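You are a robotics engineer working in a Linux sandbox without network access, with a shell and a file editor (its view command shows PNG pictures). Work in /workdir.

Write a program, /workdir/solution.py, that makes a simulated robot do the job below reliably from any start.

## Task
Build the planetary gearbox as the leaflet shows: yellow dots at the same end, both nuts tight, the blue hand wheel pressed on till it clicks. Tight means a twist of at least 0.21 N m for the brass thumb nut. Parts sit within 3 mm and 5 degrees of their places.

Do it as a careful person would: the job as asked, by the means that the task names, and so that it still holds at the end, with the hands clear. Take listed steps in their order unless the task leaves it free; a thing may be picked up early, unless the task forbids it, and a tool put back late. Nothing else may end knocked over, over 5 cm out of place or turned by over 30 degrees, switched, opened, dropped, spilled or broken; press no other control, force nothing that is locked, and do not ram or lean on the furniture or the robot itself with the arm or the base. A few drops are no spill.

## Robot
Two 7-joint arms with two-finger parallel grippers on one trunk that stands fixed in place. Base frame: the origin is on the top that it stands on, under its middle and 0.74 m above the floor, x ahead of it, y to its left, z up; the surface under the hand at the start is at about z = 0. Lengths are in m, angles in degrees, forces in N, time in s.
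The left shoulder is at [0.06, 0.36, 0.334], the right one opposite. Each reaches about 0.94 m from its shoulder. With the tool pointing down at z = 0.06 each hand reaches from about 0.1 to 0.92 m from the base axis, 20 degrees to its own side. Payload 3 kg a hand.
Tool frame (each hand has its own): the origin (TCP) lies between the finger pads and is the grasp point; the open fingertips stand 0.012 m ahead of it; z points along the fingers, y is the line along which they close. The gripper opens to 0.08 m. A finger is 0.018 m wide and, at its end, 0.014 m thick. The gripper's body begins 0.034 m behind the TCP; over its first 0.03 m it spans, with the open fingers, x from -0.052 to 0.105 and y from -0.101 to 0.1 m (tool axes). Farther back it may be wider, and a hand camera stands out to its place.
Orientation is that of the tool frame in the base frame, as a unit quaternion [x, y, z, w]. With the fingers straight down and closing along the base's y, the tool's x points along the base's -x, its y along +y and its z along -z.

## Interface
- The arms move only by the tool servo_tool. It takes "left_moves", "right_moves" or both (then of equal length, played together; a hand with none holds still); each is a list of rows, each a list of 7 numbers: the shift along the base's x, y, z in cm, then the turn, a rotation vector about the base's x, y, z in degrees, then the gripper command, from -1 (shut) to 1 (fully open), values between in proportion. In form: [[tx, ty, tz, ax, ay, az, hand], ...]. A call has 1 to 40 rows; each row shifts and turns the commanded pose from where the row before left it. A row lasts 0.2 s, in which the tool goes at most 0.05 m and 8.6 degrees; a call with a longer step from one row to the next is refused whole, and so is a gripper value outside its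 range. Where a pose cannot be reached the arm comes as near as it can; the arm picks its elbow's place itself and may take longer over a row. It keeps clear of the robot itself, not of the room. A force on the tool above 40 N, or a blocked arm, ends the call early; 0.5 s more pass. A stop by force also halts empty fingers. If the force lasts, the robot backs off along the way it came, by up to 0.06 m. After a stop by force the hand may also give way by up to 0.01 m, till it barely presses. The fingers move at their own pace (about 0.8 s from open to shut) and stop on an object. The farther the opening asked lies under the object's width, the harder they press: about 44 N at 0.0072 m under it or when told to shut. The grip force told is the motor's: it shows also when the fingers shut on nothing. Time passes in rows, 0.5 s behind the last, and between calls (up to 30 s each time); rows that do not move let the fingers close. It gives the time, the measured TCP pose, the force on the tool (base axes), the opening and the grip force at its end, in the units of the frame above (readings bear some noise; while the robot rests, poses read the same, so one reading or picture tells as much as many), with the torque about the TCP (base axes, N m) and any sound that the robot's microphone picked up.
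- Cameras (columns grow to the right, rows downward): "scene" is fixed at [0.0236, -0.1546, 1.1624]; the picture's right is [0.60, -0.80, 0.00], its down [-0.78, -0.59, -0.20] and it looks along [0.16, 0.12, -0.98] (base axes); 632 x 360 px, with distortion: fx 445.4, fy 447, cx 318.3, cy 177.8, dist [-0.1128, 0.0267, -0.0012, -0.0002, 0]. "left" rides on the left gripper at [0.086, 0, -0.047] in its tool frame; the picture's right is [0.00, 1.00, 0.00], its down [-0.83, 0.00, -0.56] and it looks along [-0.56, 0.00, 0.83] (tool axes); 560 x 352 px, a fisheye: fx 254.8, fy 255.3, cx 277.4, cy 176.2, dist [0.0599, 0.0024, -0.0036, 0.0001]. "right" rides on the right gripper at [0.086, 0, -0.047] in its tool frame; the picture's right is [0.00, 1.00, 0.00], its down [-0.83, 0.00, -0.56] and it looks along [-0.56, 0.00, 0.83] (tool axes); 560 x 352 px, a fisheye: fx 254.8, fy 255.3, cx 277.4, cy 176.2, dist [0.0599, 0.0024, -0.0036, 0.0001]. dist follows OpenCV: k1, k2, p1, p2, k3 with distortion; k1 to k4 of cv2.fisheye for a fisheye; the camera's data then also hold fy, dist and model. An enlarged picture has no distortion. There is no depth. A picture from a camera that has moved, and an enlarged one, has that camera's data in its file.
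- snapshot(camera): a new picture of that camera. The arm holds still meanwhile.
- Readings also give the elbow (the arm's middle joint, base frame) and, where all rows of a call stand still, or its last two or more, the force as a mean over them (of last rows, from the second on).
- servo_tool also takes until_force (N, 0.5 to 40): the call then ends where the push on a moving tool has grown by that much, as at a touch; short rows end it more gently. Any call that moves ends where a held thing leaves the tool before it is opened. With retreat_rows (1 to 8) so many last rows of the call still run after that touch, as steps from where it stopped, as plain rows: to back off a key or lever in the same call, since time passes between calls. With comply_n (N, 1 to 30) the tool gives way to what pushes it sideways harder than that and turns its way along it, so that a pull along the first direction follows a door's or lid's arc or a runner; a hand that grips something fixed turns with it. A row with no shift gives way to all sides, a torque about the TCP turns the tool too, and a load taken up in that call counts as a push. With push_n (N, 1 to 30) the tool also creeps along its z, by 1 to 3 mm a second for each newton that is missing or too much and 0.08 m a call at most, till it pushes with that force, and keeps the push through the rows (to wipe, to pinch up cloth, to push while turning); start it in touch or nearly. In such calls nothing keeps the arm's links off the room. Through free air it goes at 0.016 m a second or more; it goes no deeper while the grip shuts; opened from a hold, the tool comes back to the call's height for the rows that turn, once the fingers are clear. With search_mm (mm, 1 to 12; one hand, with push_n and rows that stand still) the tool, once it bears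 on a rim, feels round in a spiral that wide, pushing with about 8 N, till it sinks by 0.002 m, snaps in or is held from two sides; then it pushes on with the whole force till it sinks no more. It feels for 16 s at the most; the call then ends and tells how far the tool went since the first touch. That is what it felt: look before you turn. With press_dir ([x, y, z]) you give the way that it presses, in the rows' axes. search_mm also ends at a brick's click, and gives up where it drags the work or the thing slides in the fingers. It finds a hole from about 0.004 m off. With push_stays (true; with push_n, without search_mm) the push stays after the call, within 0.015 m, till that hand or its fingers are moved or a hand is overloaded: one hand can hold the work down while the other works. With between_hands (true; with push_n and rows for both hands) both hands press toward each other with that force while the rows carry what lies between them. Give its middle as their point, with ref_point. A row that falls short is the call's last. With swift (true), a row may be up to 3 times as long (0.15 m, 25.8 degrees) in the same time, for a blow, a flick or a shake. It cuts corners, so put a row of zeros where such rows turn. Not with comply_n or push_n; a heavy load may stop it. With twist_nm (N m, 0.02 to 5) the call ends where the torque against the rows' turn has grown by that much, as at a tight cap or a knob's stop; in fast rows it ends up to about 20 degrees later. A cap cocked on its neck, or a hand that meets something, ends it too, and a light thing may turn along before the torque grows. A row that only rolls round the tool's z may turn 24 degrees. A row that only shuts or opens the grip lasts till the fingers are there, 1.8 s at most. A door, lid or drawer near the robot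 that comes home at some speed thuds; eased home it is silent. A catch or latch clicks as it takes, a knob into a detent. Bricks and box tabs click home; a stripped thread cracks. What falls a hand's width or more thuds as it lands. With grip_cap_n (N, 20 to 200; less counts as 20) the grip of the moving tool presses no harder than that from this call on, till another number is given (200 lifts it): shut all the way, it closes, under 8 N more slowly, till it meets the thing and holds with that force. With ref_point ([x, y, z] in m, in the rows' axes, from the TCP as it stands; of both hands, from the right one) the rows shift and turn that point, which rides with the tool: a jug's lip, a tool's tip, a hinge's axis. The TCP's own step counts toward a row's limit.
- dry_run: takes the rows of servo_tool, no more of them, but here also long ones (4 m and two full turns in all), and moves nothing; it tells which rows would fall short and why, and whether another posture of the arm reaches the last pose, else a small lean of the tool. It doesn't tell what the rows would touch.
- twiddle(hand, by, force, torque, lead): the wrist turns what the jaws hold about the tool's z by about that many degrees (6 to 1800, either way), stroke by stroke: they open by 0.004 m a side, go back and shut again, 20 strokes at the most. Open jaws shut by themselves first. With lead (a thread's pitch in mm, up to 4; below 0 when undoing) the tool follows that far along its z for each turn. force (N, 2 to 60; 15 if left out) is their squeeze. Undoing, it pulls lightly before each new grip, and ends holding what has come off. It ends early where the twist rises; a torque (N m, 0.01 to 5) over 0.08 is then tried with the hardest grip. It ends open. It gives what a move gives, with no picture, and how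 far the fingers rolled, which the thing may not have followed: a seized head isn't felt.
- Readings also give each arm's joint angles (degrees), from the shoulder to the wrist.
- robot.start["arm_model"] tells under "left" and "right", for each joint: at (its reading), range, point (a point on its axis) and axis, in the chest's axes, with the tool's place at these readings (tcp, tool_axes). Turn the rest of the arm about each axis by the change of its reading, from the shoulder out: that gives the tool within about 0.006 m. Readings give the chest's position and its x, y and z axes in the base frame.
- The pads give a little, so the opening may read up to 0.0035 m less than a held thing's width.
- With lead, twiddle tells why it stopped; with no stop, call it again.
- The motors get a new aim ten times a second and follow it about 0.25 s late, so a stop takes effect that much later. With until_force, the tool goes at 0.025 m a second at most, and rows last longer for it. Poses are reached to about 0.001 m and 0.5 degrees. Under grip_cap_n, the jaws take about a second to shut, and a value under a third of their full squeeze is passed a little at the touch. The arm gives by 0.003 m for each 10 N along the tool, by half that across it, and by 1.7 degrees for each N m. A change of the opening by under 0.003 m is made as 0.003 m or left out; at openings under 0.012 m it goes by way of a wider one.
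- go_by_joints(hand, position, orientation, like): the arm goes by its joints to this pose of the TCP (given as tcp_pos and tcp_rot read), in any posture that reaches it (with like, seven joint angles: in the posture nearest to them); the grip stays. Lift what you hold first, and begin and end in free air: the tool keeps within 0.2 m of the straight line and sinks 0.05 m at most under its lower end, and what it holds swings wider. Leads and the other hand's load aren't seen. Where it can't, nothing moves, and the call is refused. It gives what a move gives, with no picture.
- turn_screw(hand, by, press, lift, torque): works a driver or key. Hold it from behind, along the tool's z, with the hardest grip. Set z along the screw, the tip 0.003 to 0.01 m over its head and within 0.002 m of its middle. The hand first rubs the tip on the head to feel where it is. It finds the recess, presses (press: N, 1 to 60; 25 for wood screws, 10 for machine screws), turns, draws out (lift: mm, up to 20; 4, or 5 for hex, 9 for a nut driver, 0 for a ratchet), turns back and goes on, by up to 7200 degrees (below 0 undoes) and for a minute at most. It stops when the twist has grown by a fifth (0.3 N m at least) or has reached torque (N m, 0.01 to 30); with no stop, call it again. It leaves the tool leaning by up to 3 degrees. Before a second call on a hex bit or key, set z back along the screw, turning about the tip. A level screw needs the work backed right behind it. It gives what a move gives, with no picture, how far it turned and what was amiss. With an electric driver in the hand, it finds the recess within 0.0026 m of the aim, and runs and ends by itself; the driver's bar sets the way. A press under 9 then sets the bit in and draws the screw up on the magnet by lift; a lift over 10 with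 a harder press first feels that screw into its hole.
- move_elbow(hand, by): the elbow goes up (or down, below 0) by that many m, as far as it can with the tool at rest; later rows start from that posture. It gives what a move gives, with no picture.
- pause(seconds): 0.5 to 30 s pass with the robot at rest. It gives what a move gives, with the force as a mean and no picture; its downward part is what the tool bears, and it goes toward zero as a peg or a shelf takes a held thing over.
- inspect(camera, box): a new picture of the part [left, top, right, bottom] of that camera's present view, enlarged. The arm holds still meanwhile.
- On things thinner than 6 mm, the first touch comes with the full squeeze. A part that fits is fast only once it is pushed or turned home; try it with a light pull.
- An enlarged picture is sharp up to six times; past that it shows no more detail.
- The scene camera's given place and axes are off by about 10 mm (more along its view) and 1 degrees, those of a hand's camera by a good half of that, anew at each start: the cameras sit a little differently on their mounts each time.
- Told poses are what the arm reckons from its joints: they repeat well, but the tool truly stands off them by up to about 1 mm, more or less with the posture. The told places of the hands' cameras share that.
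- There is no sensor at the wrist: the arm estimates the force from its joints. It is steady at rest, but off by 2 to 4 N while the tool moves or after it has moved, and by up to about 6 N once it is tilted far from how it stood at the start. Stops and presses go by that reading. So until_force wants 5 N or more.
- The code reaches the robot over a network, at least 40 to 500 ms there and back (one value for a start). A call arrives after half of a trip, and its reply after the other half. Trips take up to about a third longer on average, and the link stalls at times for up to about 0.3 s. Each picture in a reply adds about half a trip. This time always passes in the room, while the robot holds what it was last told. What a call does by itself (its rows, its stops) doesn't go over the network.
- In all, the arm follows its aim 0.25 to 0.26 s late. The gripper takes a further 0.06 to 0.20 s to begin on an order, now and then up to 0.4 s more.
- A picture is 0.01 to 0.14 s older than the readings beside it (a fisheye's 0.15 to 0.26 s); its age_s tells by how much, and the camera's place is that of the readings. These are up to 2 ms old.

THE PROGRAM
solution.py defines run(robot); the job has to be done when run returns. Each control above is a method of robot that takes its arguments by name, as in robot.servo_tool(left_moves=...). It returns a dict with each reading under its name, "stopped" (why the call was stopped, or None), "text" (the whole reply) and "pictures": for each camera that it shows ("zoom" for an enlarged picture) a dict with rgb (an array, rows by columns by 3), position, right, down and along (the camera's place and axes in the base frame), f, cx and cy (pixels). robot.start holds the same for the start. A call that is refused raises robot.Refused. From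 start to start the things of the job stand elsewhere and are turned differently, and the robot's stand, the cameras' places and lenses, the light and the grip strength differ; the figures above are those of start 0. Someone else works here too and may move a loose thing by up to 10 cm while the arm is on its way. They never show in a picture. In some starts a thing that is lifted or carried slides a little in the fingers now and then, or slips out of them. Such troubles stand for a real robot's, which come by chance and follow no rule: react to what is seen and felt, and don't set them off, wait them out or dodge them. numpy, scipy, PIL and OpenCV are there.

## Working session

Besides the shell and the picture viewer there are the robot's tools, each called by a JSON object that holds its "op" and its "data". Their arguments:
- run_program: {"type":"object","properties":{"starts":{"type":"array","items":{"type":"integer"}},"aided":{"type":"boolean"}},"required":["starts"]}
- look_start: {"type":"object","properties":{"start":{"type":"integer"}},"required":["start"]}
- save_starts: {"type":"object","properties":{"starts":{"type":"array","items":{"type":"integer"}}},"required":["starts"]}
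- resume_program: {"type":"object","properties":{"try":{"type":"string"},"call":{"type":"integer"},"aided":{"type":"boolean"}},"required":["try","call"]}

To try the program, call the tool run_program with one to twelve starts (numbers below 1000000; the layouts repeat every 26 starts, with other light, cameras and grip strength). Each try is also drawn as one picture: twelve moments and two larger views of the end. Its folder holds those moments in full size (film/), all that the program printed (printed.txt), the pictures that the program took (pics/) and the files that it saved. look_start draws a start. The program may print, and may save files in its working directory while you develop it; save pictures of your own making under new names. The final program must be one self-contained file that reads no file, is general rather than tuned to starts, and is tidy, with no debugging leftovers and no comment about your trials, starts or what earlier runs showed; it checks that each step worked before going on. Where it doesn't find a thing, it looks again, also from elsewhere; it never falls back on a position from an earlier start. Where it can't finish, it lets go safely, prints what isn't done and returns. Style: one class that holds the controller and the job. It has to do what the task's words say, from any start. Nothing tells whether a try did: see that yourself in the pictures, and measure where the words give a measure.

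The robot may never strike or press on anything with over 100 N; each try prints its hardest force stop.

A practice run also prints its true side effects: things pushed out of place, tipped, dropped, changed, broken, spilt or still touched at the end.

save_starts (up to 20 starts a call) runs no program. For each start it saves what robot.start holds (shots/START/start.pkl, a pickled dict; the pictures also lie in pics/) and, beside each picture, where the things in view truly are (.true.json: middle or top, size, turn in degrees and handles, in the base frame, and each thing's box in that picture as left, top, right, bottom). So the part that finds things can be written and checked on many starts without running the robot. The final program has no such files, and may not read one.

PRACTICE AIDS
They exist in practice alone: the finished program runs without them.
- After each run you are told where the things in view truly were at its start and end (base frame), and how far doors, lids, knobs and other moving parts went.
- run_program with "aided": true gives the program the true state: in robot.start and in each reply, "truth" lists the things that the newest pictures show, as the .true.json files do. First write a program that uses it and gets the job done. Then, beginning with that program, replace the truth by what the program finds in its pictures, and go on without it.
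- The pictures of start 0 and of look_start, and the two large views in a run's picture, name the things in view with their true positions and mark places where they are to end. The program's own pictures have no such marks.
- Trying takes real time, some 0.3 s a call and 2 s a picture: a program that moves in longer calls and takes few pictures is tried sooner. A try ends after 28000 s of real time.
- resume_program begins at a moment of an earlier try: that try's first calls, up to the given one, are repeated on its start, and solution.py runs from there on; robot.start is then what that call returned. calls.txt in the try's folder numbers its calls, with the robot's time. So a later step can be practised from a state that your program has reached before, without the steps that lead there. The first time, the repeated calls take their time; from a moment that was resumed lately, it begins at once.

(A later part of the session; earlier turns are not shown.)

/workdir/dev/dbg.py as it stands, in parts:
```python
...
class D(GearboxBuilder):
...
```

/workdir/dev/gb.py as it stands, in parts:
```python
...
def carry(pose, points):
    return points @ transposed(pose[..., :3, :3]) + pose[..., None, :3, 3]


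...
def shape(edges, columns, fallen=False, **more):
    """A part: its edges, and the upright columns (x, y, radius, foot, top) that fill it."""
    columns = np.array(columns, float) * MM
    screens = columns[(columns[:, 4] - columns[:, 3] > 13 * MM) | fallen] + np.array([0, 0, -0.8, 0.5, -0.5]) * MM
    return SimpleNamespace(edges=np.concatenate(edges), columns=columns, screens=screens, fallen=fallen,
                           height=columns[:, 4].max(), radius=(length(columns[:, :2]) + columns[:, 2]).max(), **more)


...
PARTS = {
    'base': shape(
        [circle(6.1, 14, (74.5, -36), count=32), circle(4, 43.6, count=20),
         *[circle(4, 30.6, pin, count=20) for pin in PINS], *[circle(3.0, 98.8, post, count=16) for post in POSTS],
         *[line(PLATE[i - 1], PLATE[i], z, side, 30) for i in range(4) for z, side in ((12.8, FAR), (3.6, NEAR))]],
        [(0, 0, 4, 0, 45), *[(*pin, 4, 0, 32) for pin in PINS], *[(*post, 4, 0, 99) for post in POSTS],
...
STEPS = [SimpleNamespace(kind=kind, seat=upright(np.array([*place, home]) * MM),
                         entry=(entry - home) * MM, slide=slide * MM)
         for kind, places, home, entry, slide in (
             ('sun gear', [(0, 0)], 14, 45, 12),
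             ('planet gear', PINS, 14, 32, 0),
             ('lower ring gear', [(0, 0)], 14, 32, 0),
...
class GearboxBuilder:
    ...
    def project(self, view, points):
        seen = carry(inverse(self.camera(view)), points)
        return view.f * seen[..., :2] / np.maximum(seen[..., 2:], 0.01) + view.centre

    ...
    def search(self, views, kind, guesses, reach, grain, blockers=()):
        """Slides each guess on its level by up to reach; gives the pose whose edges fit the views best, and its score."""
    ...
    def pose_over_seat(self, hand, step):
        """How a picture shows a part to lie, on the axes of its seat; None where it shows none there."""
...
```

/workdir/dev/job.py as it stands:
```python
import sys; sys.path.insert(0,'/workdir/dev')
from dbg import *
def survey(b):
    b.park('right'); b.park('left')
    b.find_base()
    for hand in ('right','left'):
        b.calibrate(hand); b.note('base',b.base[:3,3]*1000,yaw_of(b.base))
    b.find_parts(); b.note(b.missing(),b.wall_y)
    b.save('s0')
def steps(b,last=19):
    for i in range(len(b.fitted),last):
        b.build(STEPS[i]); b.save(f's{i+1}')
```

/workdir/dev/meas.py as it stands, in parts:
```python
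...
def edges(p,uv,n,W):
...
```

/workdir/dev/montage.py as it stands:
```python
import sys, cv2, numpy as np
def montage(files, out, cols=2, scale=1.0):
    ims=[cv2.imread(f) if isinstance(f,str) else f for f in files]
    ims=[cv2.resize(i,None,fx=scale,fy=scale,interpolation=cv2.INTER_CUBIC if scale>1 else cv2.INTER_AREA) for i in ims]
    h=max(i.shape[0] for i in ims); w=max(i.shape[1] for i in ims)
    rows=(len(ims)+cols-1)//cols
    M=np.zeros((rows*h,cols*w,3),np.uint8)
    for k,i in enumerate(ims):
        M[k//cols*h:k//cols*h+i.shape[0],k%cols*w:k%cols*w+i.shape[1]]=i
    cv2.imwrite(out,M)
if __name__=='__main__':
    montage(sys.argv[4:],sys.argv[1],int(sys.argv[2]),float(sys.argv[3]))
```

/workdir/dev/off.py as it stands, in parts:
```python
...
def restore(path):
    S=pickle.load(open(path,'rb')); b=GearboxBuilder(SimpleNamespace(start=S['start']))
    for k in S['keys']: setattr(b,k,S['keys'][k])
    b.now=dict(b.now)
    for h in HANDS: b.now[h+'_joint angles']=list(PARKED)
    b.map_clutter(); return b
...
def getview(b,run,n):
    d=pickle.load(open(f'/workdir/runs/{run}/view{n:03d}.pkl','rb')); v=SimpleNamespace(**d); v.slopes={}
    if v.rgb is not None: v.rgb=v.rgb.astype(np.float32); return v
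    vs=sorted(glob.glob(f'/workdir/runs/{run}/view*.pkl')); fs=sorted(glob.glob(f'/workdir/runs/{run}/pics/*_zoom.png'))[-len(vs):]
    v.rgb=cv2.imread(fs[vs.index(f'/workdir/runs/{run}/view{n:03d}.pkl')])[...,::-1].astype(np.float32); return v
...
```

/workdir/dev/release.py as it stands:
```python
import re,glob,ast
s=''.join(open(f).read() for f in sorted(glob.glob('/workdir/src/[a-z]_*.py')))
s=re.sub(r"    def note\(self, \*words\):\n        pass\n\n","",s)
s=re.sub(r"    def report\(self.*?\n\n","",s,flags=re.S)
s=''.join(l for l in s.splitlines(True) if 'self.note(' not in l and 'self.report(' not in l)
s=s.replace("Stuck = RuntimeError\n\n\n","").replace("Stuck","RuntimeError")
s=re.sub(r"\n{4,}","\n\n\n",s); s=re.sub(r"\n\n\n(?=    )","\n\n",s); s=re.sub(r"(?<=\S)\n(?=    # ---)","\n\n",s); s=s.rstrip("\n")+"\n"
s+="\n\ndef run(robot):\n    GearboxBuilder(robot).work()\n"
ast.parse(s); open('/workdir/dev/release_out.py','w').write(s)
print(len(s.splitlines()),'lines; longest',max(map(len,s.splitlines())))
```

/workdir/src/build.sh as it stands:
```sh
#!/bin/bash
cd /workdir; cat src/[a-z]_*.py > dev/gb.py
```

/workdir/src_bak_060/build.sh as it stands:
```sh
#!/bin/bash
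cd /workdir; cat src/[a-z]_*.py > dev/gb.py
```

```bash
cd /workdir; cat > /tmp/t3.py <<'E'
import sys,re; sys.path.insert(0,'dev')
from off import *
res={}
for run in sys.argv[1:]:
    L=open(f'runs/{run}/log.txt').read().split('\n'); last=None
    for l in L:
        m=re.match(r'\[(\d+) .*?\] seated',l)
        if m: last=int(m.group(1))
        m=re.search(r'saved s(\d+)',l)
        if m and last and 0<int(m.group(1))<19:
            k=int(m.group(1)); b=restore(f'runs/{run}/s{k}.pkl'); 
            try: v=getview(b,run,last)
            except Exception as e: continue
            b.look=lambda *a:v; got=[]; b.note=lambda *w:got.append(w)
            for j in range(k,min(k+4,19)):
                st=STEPS[j]; seat=b.base@st.seat
                if j>k and not (k>=15): continue
                px=b.project(v,carry(seat,PARTS[st.kind].edges[:,:3])); inside=((px>4)&(px<v.rgb.shape[0]-5)).all(1).mean()
                if inside<.6: continue
                p=b.pose_over_seat(v.hand,st); res.setdefault((j,st.kind),[]).append((round(float(got[-1][2]),2),round(got[-1][1][2],1)))
for k in sorted(res): print(k,res[k])
E
OMP_NUM_THREADS=1 python3 /tmp/t3.py $(ls runs | grep ^057)
```

```text
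(1, 'planet gear') [(0.13, np.float64(0.9)), (0.13, np.float64(-0.7)), (0.13, np.float64(-0.1)), (0.15, np.float64(-0.5)), (0.13, np.float64(0.2)), (0.13, np.float64(-0.3))]
(2, 'planet gear') [(0.14, np.float64(-0.3)), (0.13, np.float64(-0.9)), (0.13, np.float64(-1.1)), (0.12, np.float64(-1.3)), (0.13, np.float64(-1.0)), (0.12, np.float64(-0.9))]
(3, 'planet gear') [(0.14, np.float64(-0.9)), (0.16, np.float64(-0.8)), (0.16, np.float64(-0.8)), (0.15, np.float64(-0.5)), (0.13, np.float64(-0.3))]
(4, 'lower ring gear') [(0.05, np.float64(0.2))]
(5, 'spacer sleeve') [(0.13, np.float64(-0.5)), (0.16, np.float64(-1.0)), (0.09, np.float64(-0.0)), (0.03, np.float64(0.1)), (0.13, np.float64(0.5)), (0.04, np.float64(-0.1))]
(8, 'planet gear') [(0.34, np.float64(-0.6)), (0.23, np.float64(-1.2)), (0.24, np.float64(-1.1)), (0.33, np.float64(-0.1)), (0.21, np.float64(-1.0)), (0.33, np.float64(-0.7))]
(9, 'planet gear') [(0.18, np.float64(-0.6)), (0.23, np.float64(-0.7)), (0.33, np.float64(-1.6)), (0.16, np.float64(0.8)), (0.26, np.float64(0.4))]
(10, 'planet gear') [(0.24, np.float64(0.2)), (0.32, np.float64(1.1)), (0.32, np.float64(0.6)), (0.27, np.float64(-0.3)), (0.22, np.float64(-0.4)), (0.23, np.float64(-0.5))]
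(11, 'upper ring gear') [(0.13, np.float64(-0.3)), (0.21, np.float64(0.8)), (0.11, np.float64(-0.2)), (0.12, np.float64(-0.5)), (0.18, np.float64(0.1))]
(12, 'spacer sleeve') [(0.24, np.float64(-0.0)), (0.09, np.float64(-0.4)), (0.23, np.float64(-0.4)), (0.15, np.float64(-0.6)), (0.23, np.float64(-0.6)), (0.2, np.float64(0.7))]
(15, 'ball bearing') [(0.4, np.float64(0.6)), (0.36, np.float64(-1.2)), (0.26, np.float64(-0.6)), (0.33, np.float64(0.1)), (0.27, np.float64(-0.3)), (0.41, np.float64(-0.7))]
(16, 'thumb nut') [(0.38, np.float64(0.4)), (0.39, np.float64(0.0)), (0.15, np.float64(0.1)), (0.33, np.float64(-1.2)), (0.18, np.float64(0.0)), (0.3, np.float64(0.8))]
(17, 'thumb nut') [(0.41, np.float64(0.1)), (0.35, np.float64(0.5)), (0.27, np.float64(-0.1)), (0.38, np.float64(0.1)), (0.29, np.float64(-0.0)), (0.39, np.float64(-0.1)), (0.3, np.float64(-0.2))]
(18, 'hand wheel') [(0.23, np.float64(0.6)), (0.28, np.float64(0.9)), (0.46, np.float64(-1.0)), (0.18, np.float64(0.9)), (0.21, np.float64(0.7)), (0.13, np.float64(0.2)), (0.27, np.float64(1.6)), (0.23, np.float64(-0.2)), (0.31, np.float64(1.9)), (0.19, np.float64(0.3)), (0.16, np.float64(-0.1))]
```

```bash
cd /workdir; bash src/build.sh; python3 dev/release.py; python3 dev/lint.py dev/release_out.py; cp dev/release_out.py solution.py; cp dev/release_out.py dev/release_066.py; cp -r src src_bak_066; awk 'length>126' solution.py | wc -l; wc -l solution.py; grep -n "note(\|report(" solution.py | head; free -m
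```

```text
2033 lines; longest 126
never called run
never called __init__
unused go_by_route {None}
unknown self attrs set()
unused global run
0
2033 solution.py
               total        used        free      shared  buff/cache   available
Mem:            3984         383        3149          13         717        3600
Swap:              0           0           0
```

{"op": "run_program", "data": {"starts": [1010,1011,1012,1013,1014,1015,1016,1017,1018,1019]}}

```text
start 1010: the program ran to its end; ended at 1243 s after 590 calls; force stops 0; side effects: none; picture: runs/066_start1010/film.png
truly, at the start (base frame, m): gearbox base middle [0.208, -0.104, 0.049], turned 2.0 degrees; sun gear middle [0.115, 0.096, 0.01], turned 128.0 degrees; planet gear middle [0.172, 0.046, 0.01], turned 76.0 degrees; planet gear middle [0.114, 0.211, 0.01], turned -30.0 degrees; planet gear middle [0.33, 0.25, 0.01], turned 101.0 degrees; planet gear middle [0.343, 0.117, 0.01], turned 172.0 degrees; planet gear middle [0.233, 0.14, 0.01], turned 178.0 degrees; planet gear middle [0.275, 0.27, 0.01], turned 173.0 degrees; lower ring gear middle [0.457, 0.208, 0.032], turned -132.0 degrees; upper ring gear middle [0.525, -0.404, 0.027], turned 22.0 degrees; pin bridge middle [0.36, 0.0, 0.013], turned 88.0 degrees; bearing bridge middle [0.422, -0.188, 0.004], turned -82.0 degrees; spacer sleeve middle [0.489, -0.147, 0.013], turned 22.0 degrees; spacer sleeve middle [0.454, -0.012, 0.013], turned -21.0 degrees; spacer sleeve middle [0.327, -0.173, 0.013], turned 167.0 degrees; spacer sleeve middle [0.498, -0.273, 0.013], turned 102.0 degrees
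truly, at the end (base frame, m): gearbox base middle [0.207, -0.103, 0.049], turned 1.0 degrees; planet gear middle [0.234, -0.102, 0.024], turned 46.0 degrees; planet gear middle [0.194, -0.126, 0.056], turned 72.0 degrees; planet gear middle [0.234, -0.102, 0.056], turned 99.0 degrees; planet gear middle [0.193, -0.08, 0.024], turned -99.0 degrees; planet gear middle [0.194, -0.126, 0.024], turned -99.0 degrees; planet gear middle [0.193, -0.08, 0.056], turned -119.0 degrees; lower ring gear middle [0.207, -0.102, 0.046], turned -179.0 degrees; upper ring gear middle [0.207, -0.102, 0.073], turned 44.0 degrees; pin bridge middle [0.211, -0.102, 0.052], turned 1.0 degrees; bearing bridge middle [0.211, -0.102, 0.076], turned 1.0 degrees; spacer sleeve middle [0.277, -0.101, 0.059], turned 44.0 degrees; spacer sleeve middle [0.145, -0.104, 0.026], turned -115.0 degrees; spacer sleeve middle [0.277, -0.101, 0.026], turned 168.0 degrees; spacer sleeve middle [0.145, -0.104, 0.059], turned -77.0 degrees; ball bearing middle [0.207, -0.103, 0.08], turned 114.0 degrees
180 s: sun gear fitted.
214 s: planet gear fitted.
255 s: planet gear fitted.
295 s: planet gear fitted.
332 s: lower ring gear fitted.
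371 s: spacer sleeve fitted.
410 s: spacer sleeve fitted.
453 s: pin bridge fitted.
491 s: planet gear fitted.
551 s: planet gear fitted.
590 s: planet gear fitted.
634 s: upper ring gear fitted.
678 s: spacer sleeve fitted.
733 s: spacer sleeve fitted.
775 s: bearing bridge fitted.
812 s: ball bearing fitted.
The nut took twists of 0.47 and 0.30 N m.
1029 s: thumb nut fitted.
The nut took twists of 0.34 and 0.52 N m.
1197 s: thumb nut fitted.
1237 s: hand wheel fitted.
The gearbox is built: both nuts are tight and the hand wheel has clicked.

start 1011: the program ran to its end; ended at 1065 s after 568 calls; force stops 0; side effects: none; picture: runs/066_start1011/film.png
truly, at the start (base frame, m): gearbox base middle [0.292, -0.294, 0.049], turned -88.0 degrees; sun gear middle [0.142, -0.196, 0.01], turned -101.0 degrees; planet gear middle [0.181, -0.113, 0.01], turned 169.0 degrees; planet gear middle [0.229, -0.015, 0.01], turned -61.0 degrees; planet gear middle [0.095, 0.079, 0.01], turned 34.0 degrees; planet gear middle [0.356, -0.101, 0.01], turned -58.0 degrees; planet gear middle [0.203, 0.076, 0.01], turned 150.0 degrees; planet gear middle [0.3, 0.112, 0.01], turned 47.0 degrees; lower ring gear middle [0.46, 0.004, 0.032], turned 73.0 degrees; upper ring gear middle [0.421, -0.644, 0.027], turned -36.0 degrees; pin bridge middle [0.471, -0.203, 0.013], turned -90.0 degrees; bearing bridge middle [0.429, -0.386, 0.004], turned -92.0 degrees; spacer sleeve middle [0.166, -0.248, 0.013], turned 85.0 degrees; spacer sleeve middle [0.261, -0.65, 0.013], turned -86.0 degrees; spacer sleeve middle [0.386, -0.51, 0.013], turned 173.0 degrees; spacer sleeve middle [0.175, -0.44, 0.013], turned 39.0 degrees
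truly, at the end (base frame, m): gearbox base middle [0.291, -0.293, 0.049], turned -88.0 degrees; sun gear middle [0.291, -0.293, 0.024], turned -170.0 degrees; planet gear middle [0.313, -0.279, 0.024], turned -117.0 degrees; planet gear middle [0.267, -0.281, 0.024], turned -45.0 degrees; planet gear middle [0.268, -0.281, 0.056], turned 26.0 degrees; planet gear middle [0.292, -0.32, 0.024], turned -141.0 degrees; planet gear middle [0.314, -0.279, 0.056], turned -142.0 degrees; planet gear middle [0.292, -0.32, 0.056], turned 25.0 degrees; lower ring gear middle [0.291, -0.293, 0.046], turned 39.0 degrees; upper ring gear middle [0.291, -0.294, 0.073], turned 4.0 degrees; pin bridge middle [0.291, -0.298, 0.052], turned -88.0 degrees; bearing bridge middle [0.291, -0.298, 0.076], turned -88.0 degrees; spacer sleeve middle [0.293, -0.363, 0.026], turned 96.0 degrees; spacer sleeve middle [0.293, -0.363, 0.059], turned 7.0 degrees; spacer sleeve middle [0.289, -0.231, 0.026], turned -147.0 degrees; spacer sleeve middle [0.288, -0.232, 0.059], turned 101.0 degrees
166 s: sun gear fitted.
204 s: planet gear fitted.
235 s: planet gear fitted.
262 s: planet gear fitted.
292 s: lower ring gear fitted.
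332 s: spacer sleeve fitted.
372 s: spacer sleeve fitted.
410 s: pin bridge fitted.
444 s: planet gear fitted.
475 s: planet gear fitted.
516 s: planet gear fitted.
552 s: upper ring gear fitted.
594 s: spacer sleeve fitted.
665 s: spacer sleeve fitted.
699 s: bearing bridge fitted.
739 s: ball bearing fitted.
The nut took twists of 0.32 and 0.27 N m.
886 s: thumb nut fitted.
The nut took twists of 0.39 and 0.28 N m.
1031 s: thumb nut fitted.
1060 s: hand wheel fitted.
The gearbox is built: both nuts are tight and the hand wheel has clicked.

start 1012: the program ran to its end; ended at 1051 s after 626 calls; force stops 0; side effects: none; picture: runs/066_start1012/film.png
truly, at the start (base frame, m): gearbox base middle [0.29, -0.084, 0.049], turned -91.0 degrees; sun gear middle [0.2, 0.008, 0.01], turned 11.0 degrees; planet gear middle [0.12, 0.066, 0.01], turned 55.0 degrees; planet gear middle [0.069, 0.16, 0.01], turned -136.0 degrees; planet gear middle [0.21, 0.148, 0.01], turned 137.0 degrees; planet gear middle [0.249, 0.081, 0.01], turned 175.0 degrees; planet gear middle [0.301, 0.196, 0.01], turned -102.0 degrees; planet gear middle [0.214, 0.31, 0.01], turned -25.0 degrees; lower ring gear middle [0.48, 0.209, 0.032], turned -101.0 degrees; upper ring gear middle [0.458, -0.359, 0.027], turned -174.0 degrees; pin bridge middle [0.437, 0.018, 0.013], turned -101.0 degrees; bearing bridge middle [0.441, -0.163, 0.004], turned 114.0 degrees; spacer sleeve middle [0.088, -0.158, 0.013], turned 146.0 degrees; spacer sleeve middle [0.189, -0.307, 0.013], turned 31.0 degrees; spacer sleeve middle [0.247, -0.322, 0.013], turned -80.0 degrees; spacer sleeve middle [0.315, -0.413, 0.013], turned 111.0 degrees
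truly, at the end (base frame, m): gearbox base middle [0.289, -0.083, 0.049], turned -91.0 degrees; planet gear middle [0.289, -0.11, 0.056], turned 144.0 degrees; planet gear middle [0.313, -0.07, 0.056], turned 167.0 degrees; planet gear middle [0.313, -0.07, 0.024], turned 147.0 degrees; planet gear middle [0.289, -0.109, 0.024], turned 99.0 degrees; planet gear middle [0.266, -0.069, 0.024], turned -71.0 degrees; planet gear middle [0.267, -0.07, 0.056], turned -48.0 degrees; lower ring gear middle [0.289, -0.083, 0.046], turned -143.0 degrees; upper ring gear middle [0.29, -0.083, 0.073], turned -93.0 degrees; pin bridge middle [0.29, -0.087, 0.052], turned -91.0 degrees; bearing bridge middle [0.29, -0.087, 0.076], turned -91.0 degrees; spacer sleeve middle [0.29, -0.02, 0.026], turned -114.0 degrees; spacer sleeve middle [0.29, -0.021, 0.059], turned -59.0 degrees; spacer sleeve middle [0.288, -0.153, 0.026], turned -50.0 degrees; spacer sleeve middle [0.288, -0.153, 0.059], turned 179.0 degrees; ball bearing middle [0.29, -0.083, 0.08], turned -88.0 degrees
144 s: sun gear fitted.
172 s: planet gear fitted.
242 s: planet gear fitted.
274 s: planet gear fitted.
311 s: lower ring gear fitted.
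347 s: spacer sleeve fitted.
383 s: spacer sleeve fitted.
422 s: pin bridge fitted.
462 s: planet gear fitted.
496 s: planet gear fitted.
542 s: planet gear fitted.
576 s: upper ring gear fitted.
610 s: spacer sleeve fitted.
644 s: spacer sleeve fitted.
682 s: bearing bridge fitted.
717 s: ball bearing fitted.
The nut took twists of 0.47 and 0.53 N m.
871 s: thumb nut fitted.
The nut took twists of 0.48 and 0.35 N m.
1020 s: thumb nut fitted.
1046 s: hand wheel fitted.
The gearbox is built: both nuts are tight and the hand wheel has clicked.

start 1013: the program ran to its end; ended at 1107 s after 623 calls; force stops 0; side effects: none; picture: runs/066_start1013/film.png
truly, at the start (base frame, m): gearbox base middle [0.202, -0.121, 0.049], turned -179.0 degrees; sun gear middle [0.158, 0.075, 0.01], turned 76.0 degrees; planet gear middle [0.197, 0.128, 0.01], turned 99.0 degrees; planet gear middle [0.185, 0.206, 0.01], turned -94.0 degrees; planet gear middle [0.048, 0.191, 0.01], turned -142.0 degrees; planet gear middle [0.275, 0.108, 0.01], turned 150.0 degrees; planet gear middle [0.286, 0.185, 0.01], turned -130.0 degrees; planet gear middle [0.327, 0.281, 0.01], turned -136.0 degrees; lower ring gear middle [0.394, 0.122, 0.032], turned -86.0 degrees; upper ring gear middle [0.418, -0.474, 0.027], turned -136.0 degrees; pin bridge middle [0.379, -0.067, 0.013], turned -83.0 degrees; bearing bridge middle [0.414, -0.192, 0.004], turned 3.0 degrees; spacer sleeve middle [0.219, 0.03, 0.013], turned 150.0 degrees; spacer sleeve middle [0.214, -0.435, 0.013], turned -20.0 degrees; spacer sleeve middle [0.276, -0.312, 0.013], turned 116.0 degrees; spacer sleeve middle [0.382, -0.262, 0.013], turned 111.0 degrees
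truly, at the end (base frame, m): gearbox base middle [0.202, -0.12, 0.049], turned -179.0 degrees; planet gear middle [0.216, -0.143, 0.024], turned 53.0 degrees; planet gear middle [0.175, -0.121, 0.056], turned -72.0 degrees; planet gear middle [0.215, -0.097, 0.056], turned -25.0 degrees; planet gear middle [0.175, -0.12, 0.024], turned 123.0 degrees; planet gear middle [0.216, -0.097, 0.024], turned 123.0 degrees; planet gear middle [0.216, -0.144, 0.056], turned 168.0 degrees; lower ring gear middle [0.202, -0.121, 0.046], turned -132.0 degrees; upper ring gear middle [0.202, -0.121, 0.073], turned -107.0 degrees; pin bridge middle [0.198, -0.121, 0.052], turned -179.0 degrees; bearing bridge middle [0.198, -0.12, 0.076], turned -180.0 degrees; spacer sleeve middle [0.132, -0.121, 0.059], turned 130.0 degrees; spacer sleeve middle [0.264, -0.12, 0.059], turned 10.0 degrees; spacer sleeve middle [0.132, -0.121, 0.026], turned 76.0 degrees; spacer sleeve middle [0.264, -0.12, 0.026], turned 111.0 degrees; ball bearing middle [0.202, -0.121, 0.08], turned -167.0 degrees
154 s: sun gear fitted.
180 s: planet gear fitted.
213 s: planet gear fitted.
245 s: planet gear fitted.
316 s: lower ring gear fitted.
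350 s: spacer sleeve fitted.
385 s: spacer sleeve fitted.
418 s: pin bridge fitted.
458 s: planet gear fitted.
494 s: planet gear fitted.
540 s: planet gear fitted.
572 s: upper ring gear fitted.
606 s: spacer sleeve fitted.
678 s: spacer sleeve fitted.
713 s: bearing bridge fitted.
741 s: ball bearing fitted.
The nut took twists of 0.28 and 0.41 N m.
904 s: thumb nut fitted.
The nut took twists of 0.45 and 0.38 N m.
1074 s: thumb nut fitted.
1101 s: hand wheel fitted.
The gearbox is built: both nuts are tight and the hand wheel has clicked.

start 1014: the program ran to its end; ended at 1057 s after 598 calls; force stops 0; side effects: none; picture: runs/066_start1014/film.png
truly, at the start (base frame, m): gearbox base middle [0.322, -0.176, 0.049], turned -95.0 degrees; sun gear middle [0.148, -0.177, 0.01], turned -163.0 degrees; planet gear middle [0.146, -0.106, 0.01], turned 93.0 degrees; planet gear middle [0.082, 0.112, 0.01], turned 41.0 degrees; planet gear middle [0.113, 0.231, 0.01], turned -77.0 degrees; planet gear middle [0.236, 0.016, 0.01], turned 73.0 degrees; planet gear middle [0.205, 0.101, 0.01], turned -20.0 degrees; planet gear middle [0.285, 0.104, 0.01], turned -113.0 degrees; lower ring gear middle [0.429, 0.054, 0.032], turned -1.0 degrees; upper ring gear middle [0.434, -0.533, 0.027], turned 30.0 degrees; pin bridge middle [0.443, -0.113, 0.013], turned -86.0 degrees; bearing bridge middle [0.447, -0.318, 0.004], turned 105.0 degrees; spacer sleeve middle [0.182, -0.552, 0.013], turned -77.0 degrees; spacer sleeve middle [0.361, -0.369, 0.013], turned 50.0 degrees; spacer sleeve middle [0.203, -0.507, 0.013], turned -124.0 degrees; spacer sleeve middle [0.147, -0.253, 0.013], turned -114.0 degrees
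truly, at the end (base frame, m): gearbox base middle [0.321, -0.176, 0.049], turned -95.0 degrees; planet gear middle [0.319, -0.203, 0.024], turned 60.0 degrees; planet gear middle [0.346, -0.164, 0.056], turned 23.0 degrees; planet gear middle [0.299, -0.161, 0.056], turned -49.0 degrees; planet gear middle [0.345, -0.165, 0.024], turned 85.0 degrees; planet gear middle [0.319, -0.203, 0.056], turned -50.0 degrees; planet gear middle [0.299, -0.16, 0.024], turned -131.0 degrees; lower ring gear middle [0.321, -0.176, 0.046], turned -31.0 degrees; upper ring gear middle [0.321, -0.176, 0.073], turned 84.0 degrees; pin bridge middle [0.321, -0.18, 0.052], turned -95.0 degrees; bearing bridge middle [0.321, -0.18, 0.076], turned -95.0 degrees; spacer sleeve middle [0.315, -0.245, 0.026], turned 75.0 degrees; spacer sleeve middle [0.315, -0.245, 0.059], turned -119.0 degrees; ball bearing middle [0.321, -0.176, 0.08], turned -59.0 degrees; brass thumb nut middle [0.315, -0.246, 0.087], turned 131.0 degrees; brass thumb nut middle [0.326, -0.114, 0.087], turned -167.0 degrees
154 s: sun gear fitted.
183 s: planet gear fitted.
236 s: planet gear fitted.
265 s: planet gear fitted.
294 s: lower ring gear fitted.
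335 s: spacer sleeve fitted.
382 s: spacer sleeve fitted.
425 s: pin bridge fitted.
458 s: planet gear fitted.
501 s: planet gear fitted.
536 s: planet gear fitted.
565 s: upper ring gear fitted.
604 s: spacer sleeve fitted.
641 s: spacer sleeve fitted.
680 s: bearing bridge fitted.
718 s: ball bearing fitted.
The nut took twists of 0.52 and 0.28 N m.
855 s: thumb nut fitted.
The nut took twists of 0.40 and 0.56 N m.
1027 s: thumb nut fitted.
1053 s: hand wheel fitted.
The gearbox is built: both nuts are tight and the hand wheel has clicked.

start 1015: the program ran to its end; ended at 1173 s after 680 calls; force stops 0; side effects: none; picture: runs/066_start1015/film.png
truly, at the start (base frame, m): gearbox base middle [0.285, -0.088, 0.049], turned -65.0 degrees; sun gear middle [0.267, 0.075, 0.01], turned 101.0 degrees; planet gear middle [0.141, 0.089, 0.01], turned -65.0 degrees; planet gear middle [0.175, 0.147, 0.01], turned 20.0 degrees; planet gear middle [0.184, 0.207, 0.01], turned 21.0 degrees; planet gear middle [0.233, 0.145, 0.01], turned -3.0 degrees; planet gear middle [0.354, 0.18, 0.01], turned -141.0 degrees; planet gear middle [0.323, 0.246, 0.01], turned -153.0 degrees; lower ring gear middle [0.467, 0.224, 0.032], turned -132.0 degrees; upper ring gear middle [0.316, -0.436, 0.027], turned 28.0 degrees; pin bridge middle [0.442, -0.031, 0.013], turned -78.0 degrees; bearing bridge middle [0.43, -0.209, 0.004], turned -93.0 degrees; spacer sleeve middle [0.122, -0.142, 0.013], turned 84.0 degrees; spacer sleeve middle [0.439, -0.351, 0.013], turned 55.0 degrees; spacer sleeve middle [0.197, -0.326, 0.013], turned -65.0 degrees; spacer sleeve middle [0.186, -0.23, 0.013], turned -145.0 degrees
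truly, at the end (base frame, m): gearbox base middle [0.284, -0.087, 0.049], turned -66.0 degrees; planet gear middle [0.295, -0.112, 0.056], turned 7.0 degrees; planet gear middle [0.3, -0.066, 0.056], turned -63.0 degrees; planet gear middle [0.257, -0.084, 0.024], turned 44.0 degrees; planet gear middle [0.295, -0.112, 0.024], turned 165.0 degrees; planet gear middle [0.257, -0.086, 0.056], turned -77.0 degrees; lower ring gear middle [0.284, -0.087, 0.046], turned -164.0 degrees; upper ring gear middle [0.284, -0.086, 0.073], turned 87.0 degrees; pin bridge middle [0.286, -0.091, 0.052], turned -66.0 degrees; bearing bridge middle [0.286, -0.091, 0.076], turned -66.0 degrees; spacer sleeve middle [0.313, -0.151, 0.026], turned 139.0 degrees; spacer sleeve middle [0.313, -0.151, 0.059], turned 53.0 degrees; spacer sleeve middle [0.259, -0.031, 0.059], turned -120.0 degrees; ball bearing middle [0.284, -0.087, 0.08], turned 133.0 degrees; brass thumb nut middle [0.313, -0.151, 0.087], turned 9.0 degrees; brass thumb nut middle [0.259, -0.031, 0.087], turned -135.0 degrees
151 s: sun gear fitted.
194 s: planet gear fitted.
271 s: planet gear fitted.
316 s: planet gear fitted.
343 s: lower ring gear fitted.
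376 s: spacer sleeve fitted.
411 s: spacer sleeve fitted.
452 s: pin bridge fitted.
488 s: planet gear fitted.
517 s: planet gear fitted.
572 s: planet gear fitted.
608 s: upper ring gear fitted.
657 s: spacer sleeve fitted.
700 s: spacer sleeve fitted.
736 s: bearing bridge fitted.
771 s: ball bearing fitted.
The nut took twists of 0.29 and 0.38 N m.
939 s: thumb nut fitted.
The nut took twists of 0.28 and 0.29 N m.
1090 s: thumb nut fitted.
1170 s: hand wheel fitted.
The gearbox is built: both nuts are tight and the hand wheel has clicked.

start 1016: the program ran to its end; ended at 1078 s after 631 calls; force stops 0; side effects: none; picture: runs/066_start1016/film.png
truly, at the start (base frame, m): gearbox base middle [0.289, -0.074, 0.049], turned 6.0 degrees; sun gear middle [0.155, 0.055, 0.01], turned 98.0 degrees; planet gear middle [0.106, -0.011, 0.01], turned 99.0 degrees; planet gear middle [0.079, 0.138, 0.01], turned 78.0 degrees; planet gear middle [0.149, 0.226, 0.01], turned 35.0 degrees; planet gear middle [0.283, 0.074, 0.01], turned 156.0 degrees; planet gear middle [0.341, 0.193, 0.01], turned -21.0 degrees; planet gear middle [0.367, 0.258, 0.01], turned -17.0 degrees; lower ring gear middle [0.478, 0.198, 0.032], turned 31.0 degrees; upper ring gear middle [0.554, -0.407, 0.027], turned 63.0 degrees; pin bridge middle [0.457, -0.027, 0.013], turned -90.0 degrees; bearing bridge middle [0.41, -0.197, 0.004], turned 11.0 degrees; spacer sleeve middle [0.374, -0.383, 0.013], turned -117.0 degrees; spacer sleeve middle [0.182, -0.289, 0.013], turned -93.0 degrees; spacer sleeve middle [0.331, -0.268, 0.013], turned 41.0 degrees; spacer sleeve middle [0.236, -0.211, 0.013], turned 172.0 degrees
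truly, at the end (base frame, m): gearbox base middle [0.289, -0.073, 0.049], turned 6.0 degrees; planet gear middle [0.278, -0.097, 0.056], turned 138.0 degrees; planet gear middle [0.278, -0.098, 0.024], turned 109.0 degrees; planet gear middle [0.273, -0.051, 0.056], turned 68.0 degrees; planet gear middle [0.315, -0.07, 0.024], turned -180.0 degrees; planet gear middle [0.273, -0.052, 0.024], turned -37.0 degrees; planet gear middle [0.316, -0.07, 0.056], turned -52.0 degrees; lower ring gear middle [0.289, -0.073, 0.046], turned -9.0 degrees; upper ring gear middle [0.288, -0.073, 0.073], turned 122.0 degrees; pin bridge middle [0.293, -0.072, 0.052], turned 6.0 degrees; bearing bridge middle [0.293, -0.073, 0.076], turned 6.0 degrees; spacer sleeve middle [0.359, -0.066, 0.059], turned -101.0 degrees; spacer sleeve middle [0.227, -0.08, 0.059], turned -136.0 degrees; spacer sleeve middle [0.227, -0.08, 0.026], turned 37.0 degrees; spacer sleeve middle [0.358, -0.066, 0.026], turned -162.0 degrees; ball bearing middle [0.289, -0.073, 0.08], turned -28.0 degrees
151 s: sun gear fitted.
192 s: planet gear fitted.
235 s: planet gear fitted.
268 s: planet gear fitted.
340 s: lower ring gear fitted.
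367 s: spacer sleeve fitted.
398 s: spacer sleeve fitted.
438 s: pin bridge fitted.
482 s: planet gear fitted.
521 s: planet gear fitted.
552 s: planet gear fitted.
582 s: upper ring gear fitted.
623 s: spacer sleeve fitted.
661 s: spacer sleeve fitted.
700 s: bearing bridge fitted.
735 s: ball bearing fitted.
The nut took twists of 0.44 and 0.33 N m.
871 s: thumb nut fitted.
The nut took twists of 0.23 and 0.69 N m.
1041 s: thumb nut fitted.
1073 s: hand wheel fitted.
The gearbox is built: both nuts are tight and the hand wheel has clicked.

start 1017: the program ran to its end; ended at 1117 s after 572 calls; force stops 0; side effects: none; picture: runs/066_start1017/film.png
truly, at the start (base frame, m): gearbox base middle [0.114, -0.16, 0.049], turned -100.0 degrees; sun gear middle [0.178, 0.083, 0.01], turned -27.0 degrees; planet gear middle [0.282, 0.182, 0.01], turned 104.0 degrees; planet gear middle [0.08, 0.108, 0.01], turned 31.0 degrees; planet gear middle [0.349, 0.356, 0.01], turned -1.0 degrees; planet gear middle [0.341, 0.06, 0.01], turned 40.0 degrees; planet gear middle [0.251, 0.126, 0.01], turned -163.0 degrees; planet gear middle [0.198, 0.285, 0.01], turned 178.0 degrees; lower ring gear middle [0.444, 0.214, 0.032], turned -179.0 degrees; upper ring gear middle [0.551, -0.392, 0.027], turned -139.0 degrees; pin bridge middle [0.441, -0.07, 0.013], turned -101.0 degrees; bearing bridge middle [0.318, -0.087, 0.004], turned 89.0 degrees; spacer sleeve middle [0.251, -0.204, 0.013], turned 11.0 degrees; spacer sleeve middle [0.193, -0.354, 0.013], turned -81.0 degrees; spacer sleeve middle [0.233, -0.032, 0.013], turned 76.0 degrees; spacer sleeve middle [0.349, -0.332, 0.013], turned -151.0 degrees
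truly, at the end (base frame, m): gearbox base middle [0.115, -0.16, 0.049], turned -100.0 degrees; planet gear middle [0.094, -0.143, 0.024], turned 24.0 degrees; planet gear middle [0.111, -0.187, 0.056], turned -28.0 degrees; planet gear middle [0.11, -0.186, 0.024], turned 97.0 degrees; planet gear middle [0.14, -0.151, 0.024], turned -143.0 degrees; planet gear middle [0.094, -0.143, 0.056], turned -150.0 degrees; lower ring gear middle [0.115, -0.16, 0.046], turned 82.0 degrees; upper ring gear middle [0.116, -0.16, 0.073], turned -31.0 degrees; pin bridge middle [0.114, -0.164, 0.052], turned -100.0 degrees; bearing bridge middle [0.118, -0.163, 0.09], turned -96.0 degrees; spacer sleeve middle [0.103, -0.229, 0.059], turned 148.0 degrees; ball bearing middle [0.142, -0.008, 0.006], turned -80.0 degrees; brass thumb nut middle [0.26, -0.303, 0.008], turned -170.0 degrees; brass thumb nut middle [0.42, -0.255, 0.008], turned -142.0 degrees; hand wheel middle [0.423, 0.069, 0.01], turned -21.0 degrees
177 s: sun gear fitted.
223 s: planet gear fitted.
266 s: planet gear fitted.
368 s: planet gear fitted.
403 s: lower ring gear fitted.
513 s: spacer sleeve fitted.
547 s: spacer sleeve fitted.
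591 s: pin bridge fitted.
631 s: planet gear fitted.
673 s: planet gear fitted.
753 s: planet gear fitted.
801 s: upper ring gear fitted.
852 s: spacer sleeve fitted.
927 s: spacer sleeve fitted.
Stopped, because a bearing bridge was not found. Not done: bearing bridge, ball bearing, thumb nut, thumb nut, hand wheel.

start 1018: the program ran to its end; ended at 1065 s after 651 calls; force stops 0; side effects: none; picture: runs/066_start1018/film.png
truly, at the start (base frame, m): gearbox base middle [0.322, -0.118, 0.049], turned -91.0 degrees; sun gear middle [0.116, 0.086, 0.01], turned -70.0 degrees; planet gear middle [0.231, 0.032, 0.01], turned -82.0 degrees; planet gear middle [0.222, 0.094, 0.01], turned 63.0 degrees; planet gear middle [0.23, 0.243, 0.01], turned 40.0 degrees; planet gear middle [0.169, 0.005, 0.01], turned -159.0 degrees; planet gear middle [0.308, 0.217, 0.01], turned -172.0 degrees; planet gear middle [0.235, 0.31, 0.01], turned 128.0 degrees; lower ring gear middle [0.428, 0.209, 0.032], turned -104.0 degrees; upper ring gear middle [0.425, -0.379, 0.027], turned 119.0 degrees; pin bridge middle [0.423, 0.058, 0.013], turned -178.0 degrees; bearing bridge middle [0.461, -0.148, 0.004], turned -102.0 degrees; spacer sleeve middle [0.214, -0.281, 0.013], turned 129.0 degrees; spacer sleeve middle [0.255, -0.262, 0.013], turned 157.0 degrees; spacer sleeve middle [0.239, -0.107, 0.013], turned 7.0 degrees; spacer sleeve middle [0.528, -0.412, 0.013], turned 36.0 degrees
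truly, at the end (base frame, m): gearbox base middle [0.322, -0.117, 0.049], turned -91.0 degrees; planet gear middle [0.299, -0.102, 0.024], turned 55.0 degrees; planet gear middle [0.346, -0.104, 0.056], turned -44.0 degrees; planet gear middle [0.321, -0.144, 0.056], turned 150.0 degrees; planet gear middle [0.299, -0.103, 0.056], turned 124.0 degrees; lower ring gear middle [0.322, -0.117, 0.046], turned -150.0 degrees; upper ring gear middle [0.322, -0.117, 0.073], turned 166.0 degrees; pin bridge middle [0.322, -0.121, 0.052], turned -91.0 degrees; bearing bridge middle [0.322, -0.12, 0.076], turned -92.0 degrees; spacer sleeve middle [0.32, -0.186, 0.059], turned 116.0 degrees; spacer sleeve middle [0.32, -0.187, 0.026], turned 17.0 degrees; spacer sleeve middle [0.323, -0.055, 0.059], turned 73.0 degrees; ball bearing middle [0.322, -0.117, 0.08], turned -91.0 degrees; brass thumb nut middle [0.32, -0.187, 0.087], turned 164.0 degrees; brass thumb nut middle [0.323, -0.055, 0.087], turned 18.0 degrees; hand wheel middle [0.322, -0.117, 0.097], turned 70.0 degrees
151 s: sun gear fitted.
186 s: planet gear fitted.
220 s: planet gear fitted.
250 s: planet gear fitted.
276 s: lower ring gear fitted.
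306 s: spacer sleeve fitted.
332 s: spacer sleeve fitted.
365 s: pin bridge fitted.
The planet gear slipped out of the fingers.
447 s: planet gear fitted.
475 s: planet gear fitted.
503 s: planet gear fitted.
558 s: upper ring gear fitted.
641 s: spacer sleeve fitted.
672 s: spacer sleeve fitted.
698 s: bearing bridge fitted.
731 s: ball bearing fitted.
The nut took twists of 0.49 and 0.25 N m.
856 s: thumb nut fitted.
The nut took twists of 0.27 and 0.37 N m.
1037 s: thumb nut fitted.
1061 s: hand wheel fitted.
The gearbox is built: both nuts are tight and the hand wheel has clicked.

start 1019: the program ran to its end; ended at 1045 s after 576 calls; force stops 0; side effects: none; picture: runs/066_start1019/film.png
truly, at the start (base frame, m): gearbox base middle [0.305, -0.19, 0.049], turned -90.0 degrees; sun gear middle [0.167, -0.147, 0.01], turned -127.0 degrees; planet gear middle [0.184, -0.015, 0.01], turned -49.0 degrees; planet gear middle [0.164, 0.044, 0.01], turned 89.0 degrees; planet gear middle [0.118, 0.183, 0.01], turned 60.0 degrees; planet gear middle [0.29, 0.028, 0.01], turned -169.0 degrees; planet gear middle [0.252, -0.037, 0.01], turned -162.0 degrees; planet gear middle [0.285, 0.103, 0.01], turned -134.0 degrees; lower ring gear middle [0.439, 0.086, 0.032], turned 46.0 degrees; upper ring gear middle [0.464, -0.497, 0.027], turned -16.0 degrees; pin bridge middle [0.426, -0.103, 0.013], turned -87.0 degrees; bearing bridge middle [0.43, -0.318, 0.004], turned -89.0 degrees; spacer sleeve middle [0.092, -0.181, 0.013], turned -29.0 degrees; spacer sleeve middle [0.137, -0.249, 0.013], turned -9.0 degrees; spacer sleeve middle [0.317, -0.327, 0.013], turned 85.0 degrees; spacer sleeve middle [0.15, -0.458, 0.013], turned 36.0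 degrees
truly, at the end (base frame, m): gearbox base middle [0.304, -0.19, 0.049], turned -90.0 degrees; planet gear middle [0.327, -0.176, 0.024], turned 83.0 degrees; planet gear middle [0.304, -0.216, 0.056], turned 137.0 degrees; planet gear middle [0.281, -0.176, 0.056], turned 66.0 degrees; planet gear middle [0.281, -0.176, 0.024], turned -156.0 degrees; planet gear middle [0.304, -0.216, 0.024], turned 155.0 degrees; planet gear middle [0.328, -0.176, 0.056], turned -174.0 degrees; lower ring gear middle [0.305, -0.189, 0.046], turned 15.0 degrees; upper ring gear middle [0.304, -0.189, 0.073], turned 26.0 degrees; pin bridge middle [0.305, -0.193, 0.052], turned -90.0 degrees; bearing bridge middle [0.304, -0.193, 0.076], turned -90.0 degrees; spacer sleeve middle [0.304, -0.26, 0.026], turned 87.0 degrees; ball bearing middle [0.304, -0.189, 0.08], turned 47.0 degrees; brass thumb nut middle [0.304, -0.26, 0.087], turned 180.0 degrees; brass thumb nut middle [0.304, -0.128, 0.087], turned 94.0 degrees; hand wheel middle [0.304, -0.189, 0.097], turned 96.0 degrees
158 s: sun gear fitted.
188 s: planet gear fitted.
224 s: planet gear fitted.
252 s: planet gear fitted.
285 s: lower ring gear fitted.
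318 s: spacer sleeve fitted.
360 s: spacer sleeve fitted.
401 s: pin bridge fitted.
438 s: planet gear fitted.
467 s: planet gear fitted.
505 s: planet gear fitted.
537 s: upper ring gear fitted.
575 s: spacer sleeve fitted.
643 s: spacer sleeve fitted.
685 s: bearing bridge fitted.
718 s: ball bearing fitted.
The nut took twists of 0.48 and 0.44 N m.
869 s: thumb nut fitted.
The nut took twists of 0.36 and 0.68 N m.
1012 s: thumb nut fitted.
1040 s: hand wheel fitted.
The gearbox is built: both nuts are tight and the hand wheel has clicked.
```

```bash
cd /workdir; awk '$2>925 && $2<1040' runs/066_start1017/calls.txt | cut -c1-60 | paste - - - | column -t -s$'\t' | head -40; ls runs/066_start1017/pics/*.png | tail -32 | xargs -n1 basename | tr '\n' ' '; python3 - <<'E'
import glob,cv2,json,numpy as np
fs=sorted(glob.glob('/workdir/runs/066_start1017/pics/*_zoom.png'))[-24:-12]
ims=[]
for f in fs:
    im=cv2.resize(cv2.imread(f),(420,420)); cv2.putText(im,f[-12:-9],(4,22),0,.8,(255,255,0),2); ims.append(im)
cv2.imwrite('/tmp/m.png',np.vstack([np.hstack(ims[i:i+4]) for i in range(0,12,4)]))
E
```

```text
471_zoom.png 478_zoom.png 484_zoom.png 494_zoom.png 505_zoom.png 516_zoom.png 517_zoom.png 524_zoom.png 527_zoom.png 537_zoom.png 538_zoom.png 545_zoom.png 550_zoom.png 554_zoom.png 558_zoom.png 562_zoom.png 563_zoom.png 569_zoom.png 573_zoom.png 576_zoom.png 580_zoom.png 583_zoom.png 589_zoom.png 592_zoom.png 597_zoom.png 600_zoom.png 603_zoom.png 606_zoom.png 610_zoom.png 614_zoom.png 618_zoom.png 622_zoom.png bash: column: command not found
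```

View /tmp/m.png

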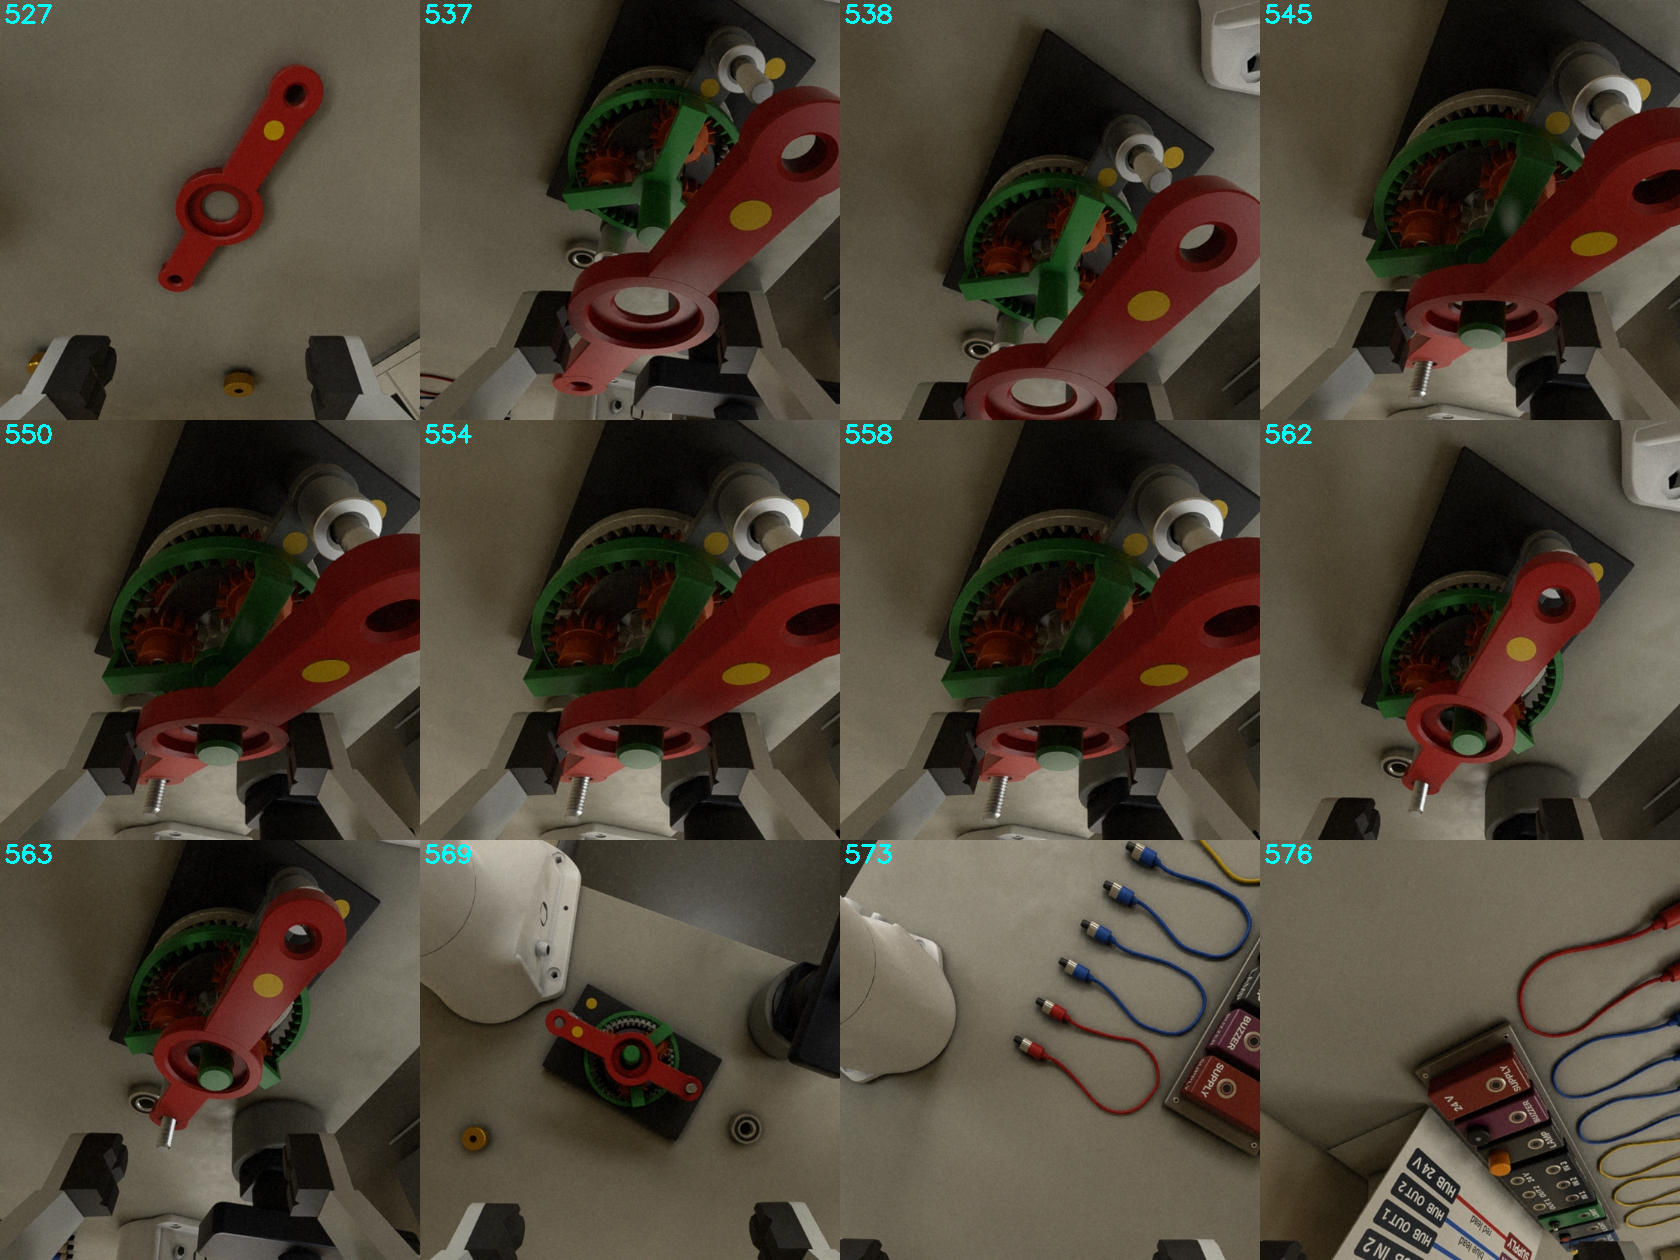

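```bash
cd /workdir; awk '$2>925 && $2<1030 {printf "%s:%s:%s  ", $1,$2,$4}' runs/066_start1017/calls.txt; cat > solution.py <<'E'
import os; os.environ['OMP_NUM_THREADS']='1'; os.environ['OPENBLAS_NUM_THREADS']='1'
import sys; sys.path.insert(0,'/workdir/dev')
from job import *
def run(robot):
    b=D(robot); b.limit=7000; b.survey()
E
```

```text
474:925.2:servo_tool  475:927.0:servo_tool  476:927.2:inspect  477:934.2:go_by_joints  478:935.6:servo_tool  479:935.8:inspect  480:936.6:dry_run  481:938.0:servo_tool  482:939.9:servo_tool  483:941.7:servo_tool  484:943.4:servo_tool  485:946.7:go_by_joints  486:948.7:go_by_joints  487:950.3:go_by_joints  488:951.2:servo_tool  489:951.5:inspect  490:953.2:inspect  491:953.6:dry_run  492:955.3:servo_tool  493:957.8:servo_tool  494:961.5:servo_tool  495:964.5:servo_tool  496:964.7:inspect  497:969.2:servo_tool  498:970.4:servo_tool  499:973.7:servo_tool  500:976.8:servo_tool  501:977.1:inspect  502:981.8:servo_tool  503:982.9:servo_tool  504:986.0:servo_tool  505:986.2:inspect  506:990.5:servo_tool  507:991.7:servo_tool  508:994.6:servo_tool  509:994.8:inspect  510:999.6:servo_tool  511:1001.8:servo_tool  512:1002.9:servo_tool  513:1003.1:inspect  514:1003.5:inspect  515:1008.7:go_by_joints  516:1011.6:go_by_joints  517:1014.3:go_by_joints  518:1015.7:servo_tool  519:1015.9:inspect  520:1018.7:go_by_joints  521:1022.1:go_by_joints  522:1023.4:servo_tool  523:1023.7:inspect  524:1027.4:go_by_joints  525:1028.3:servo_tool  526:1028.6:inspect  
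```

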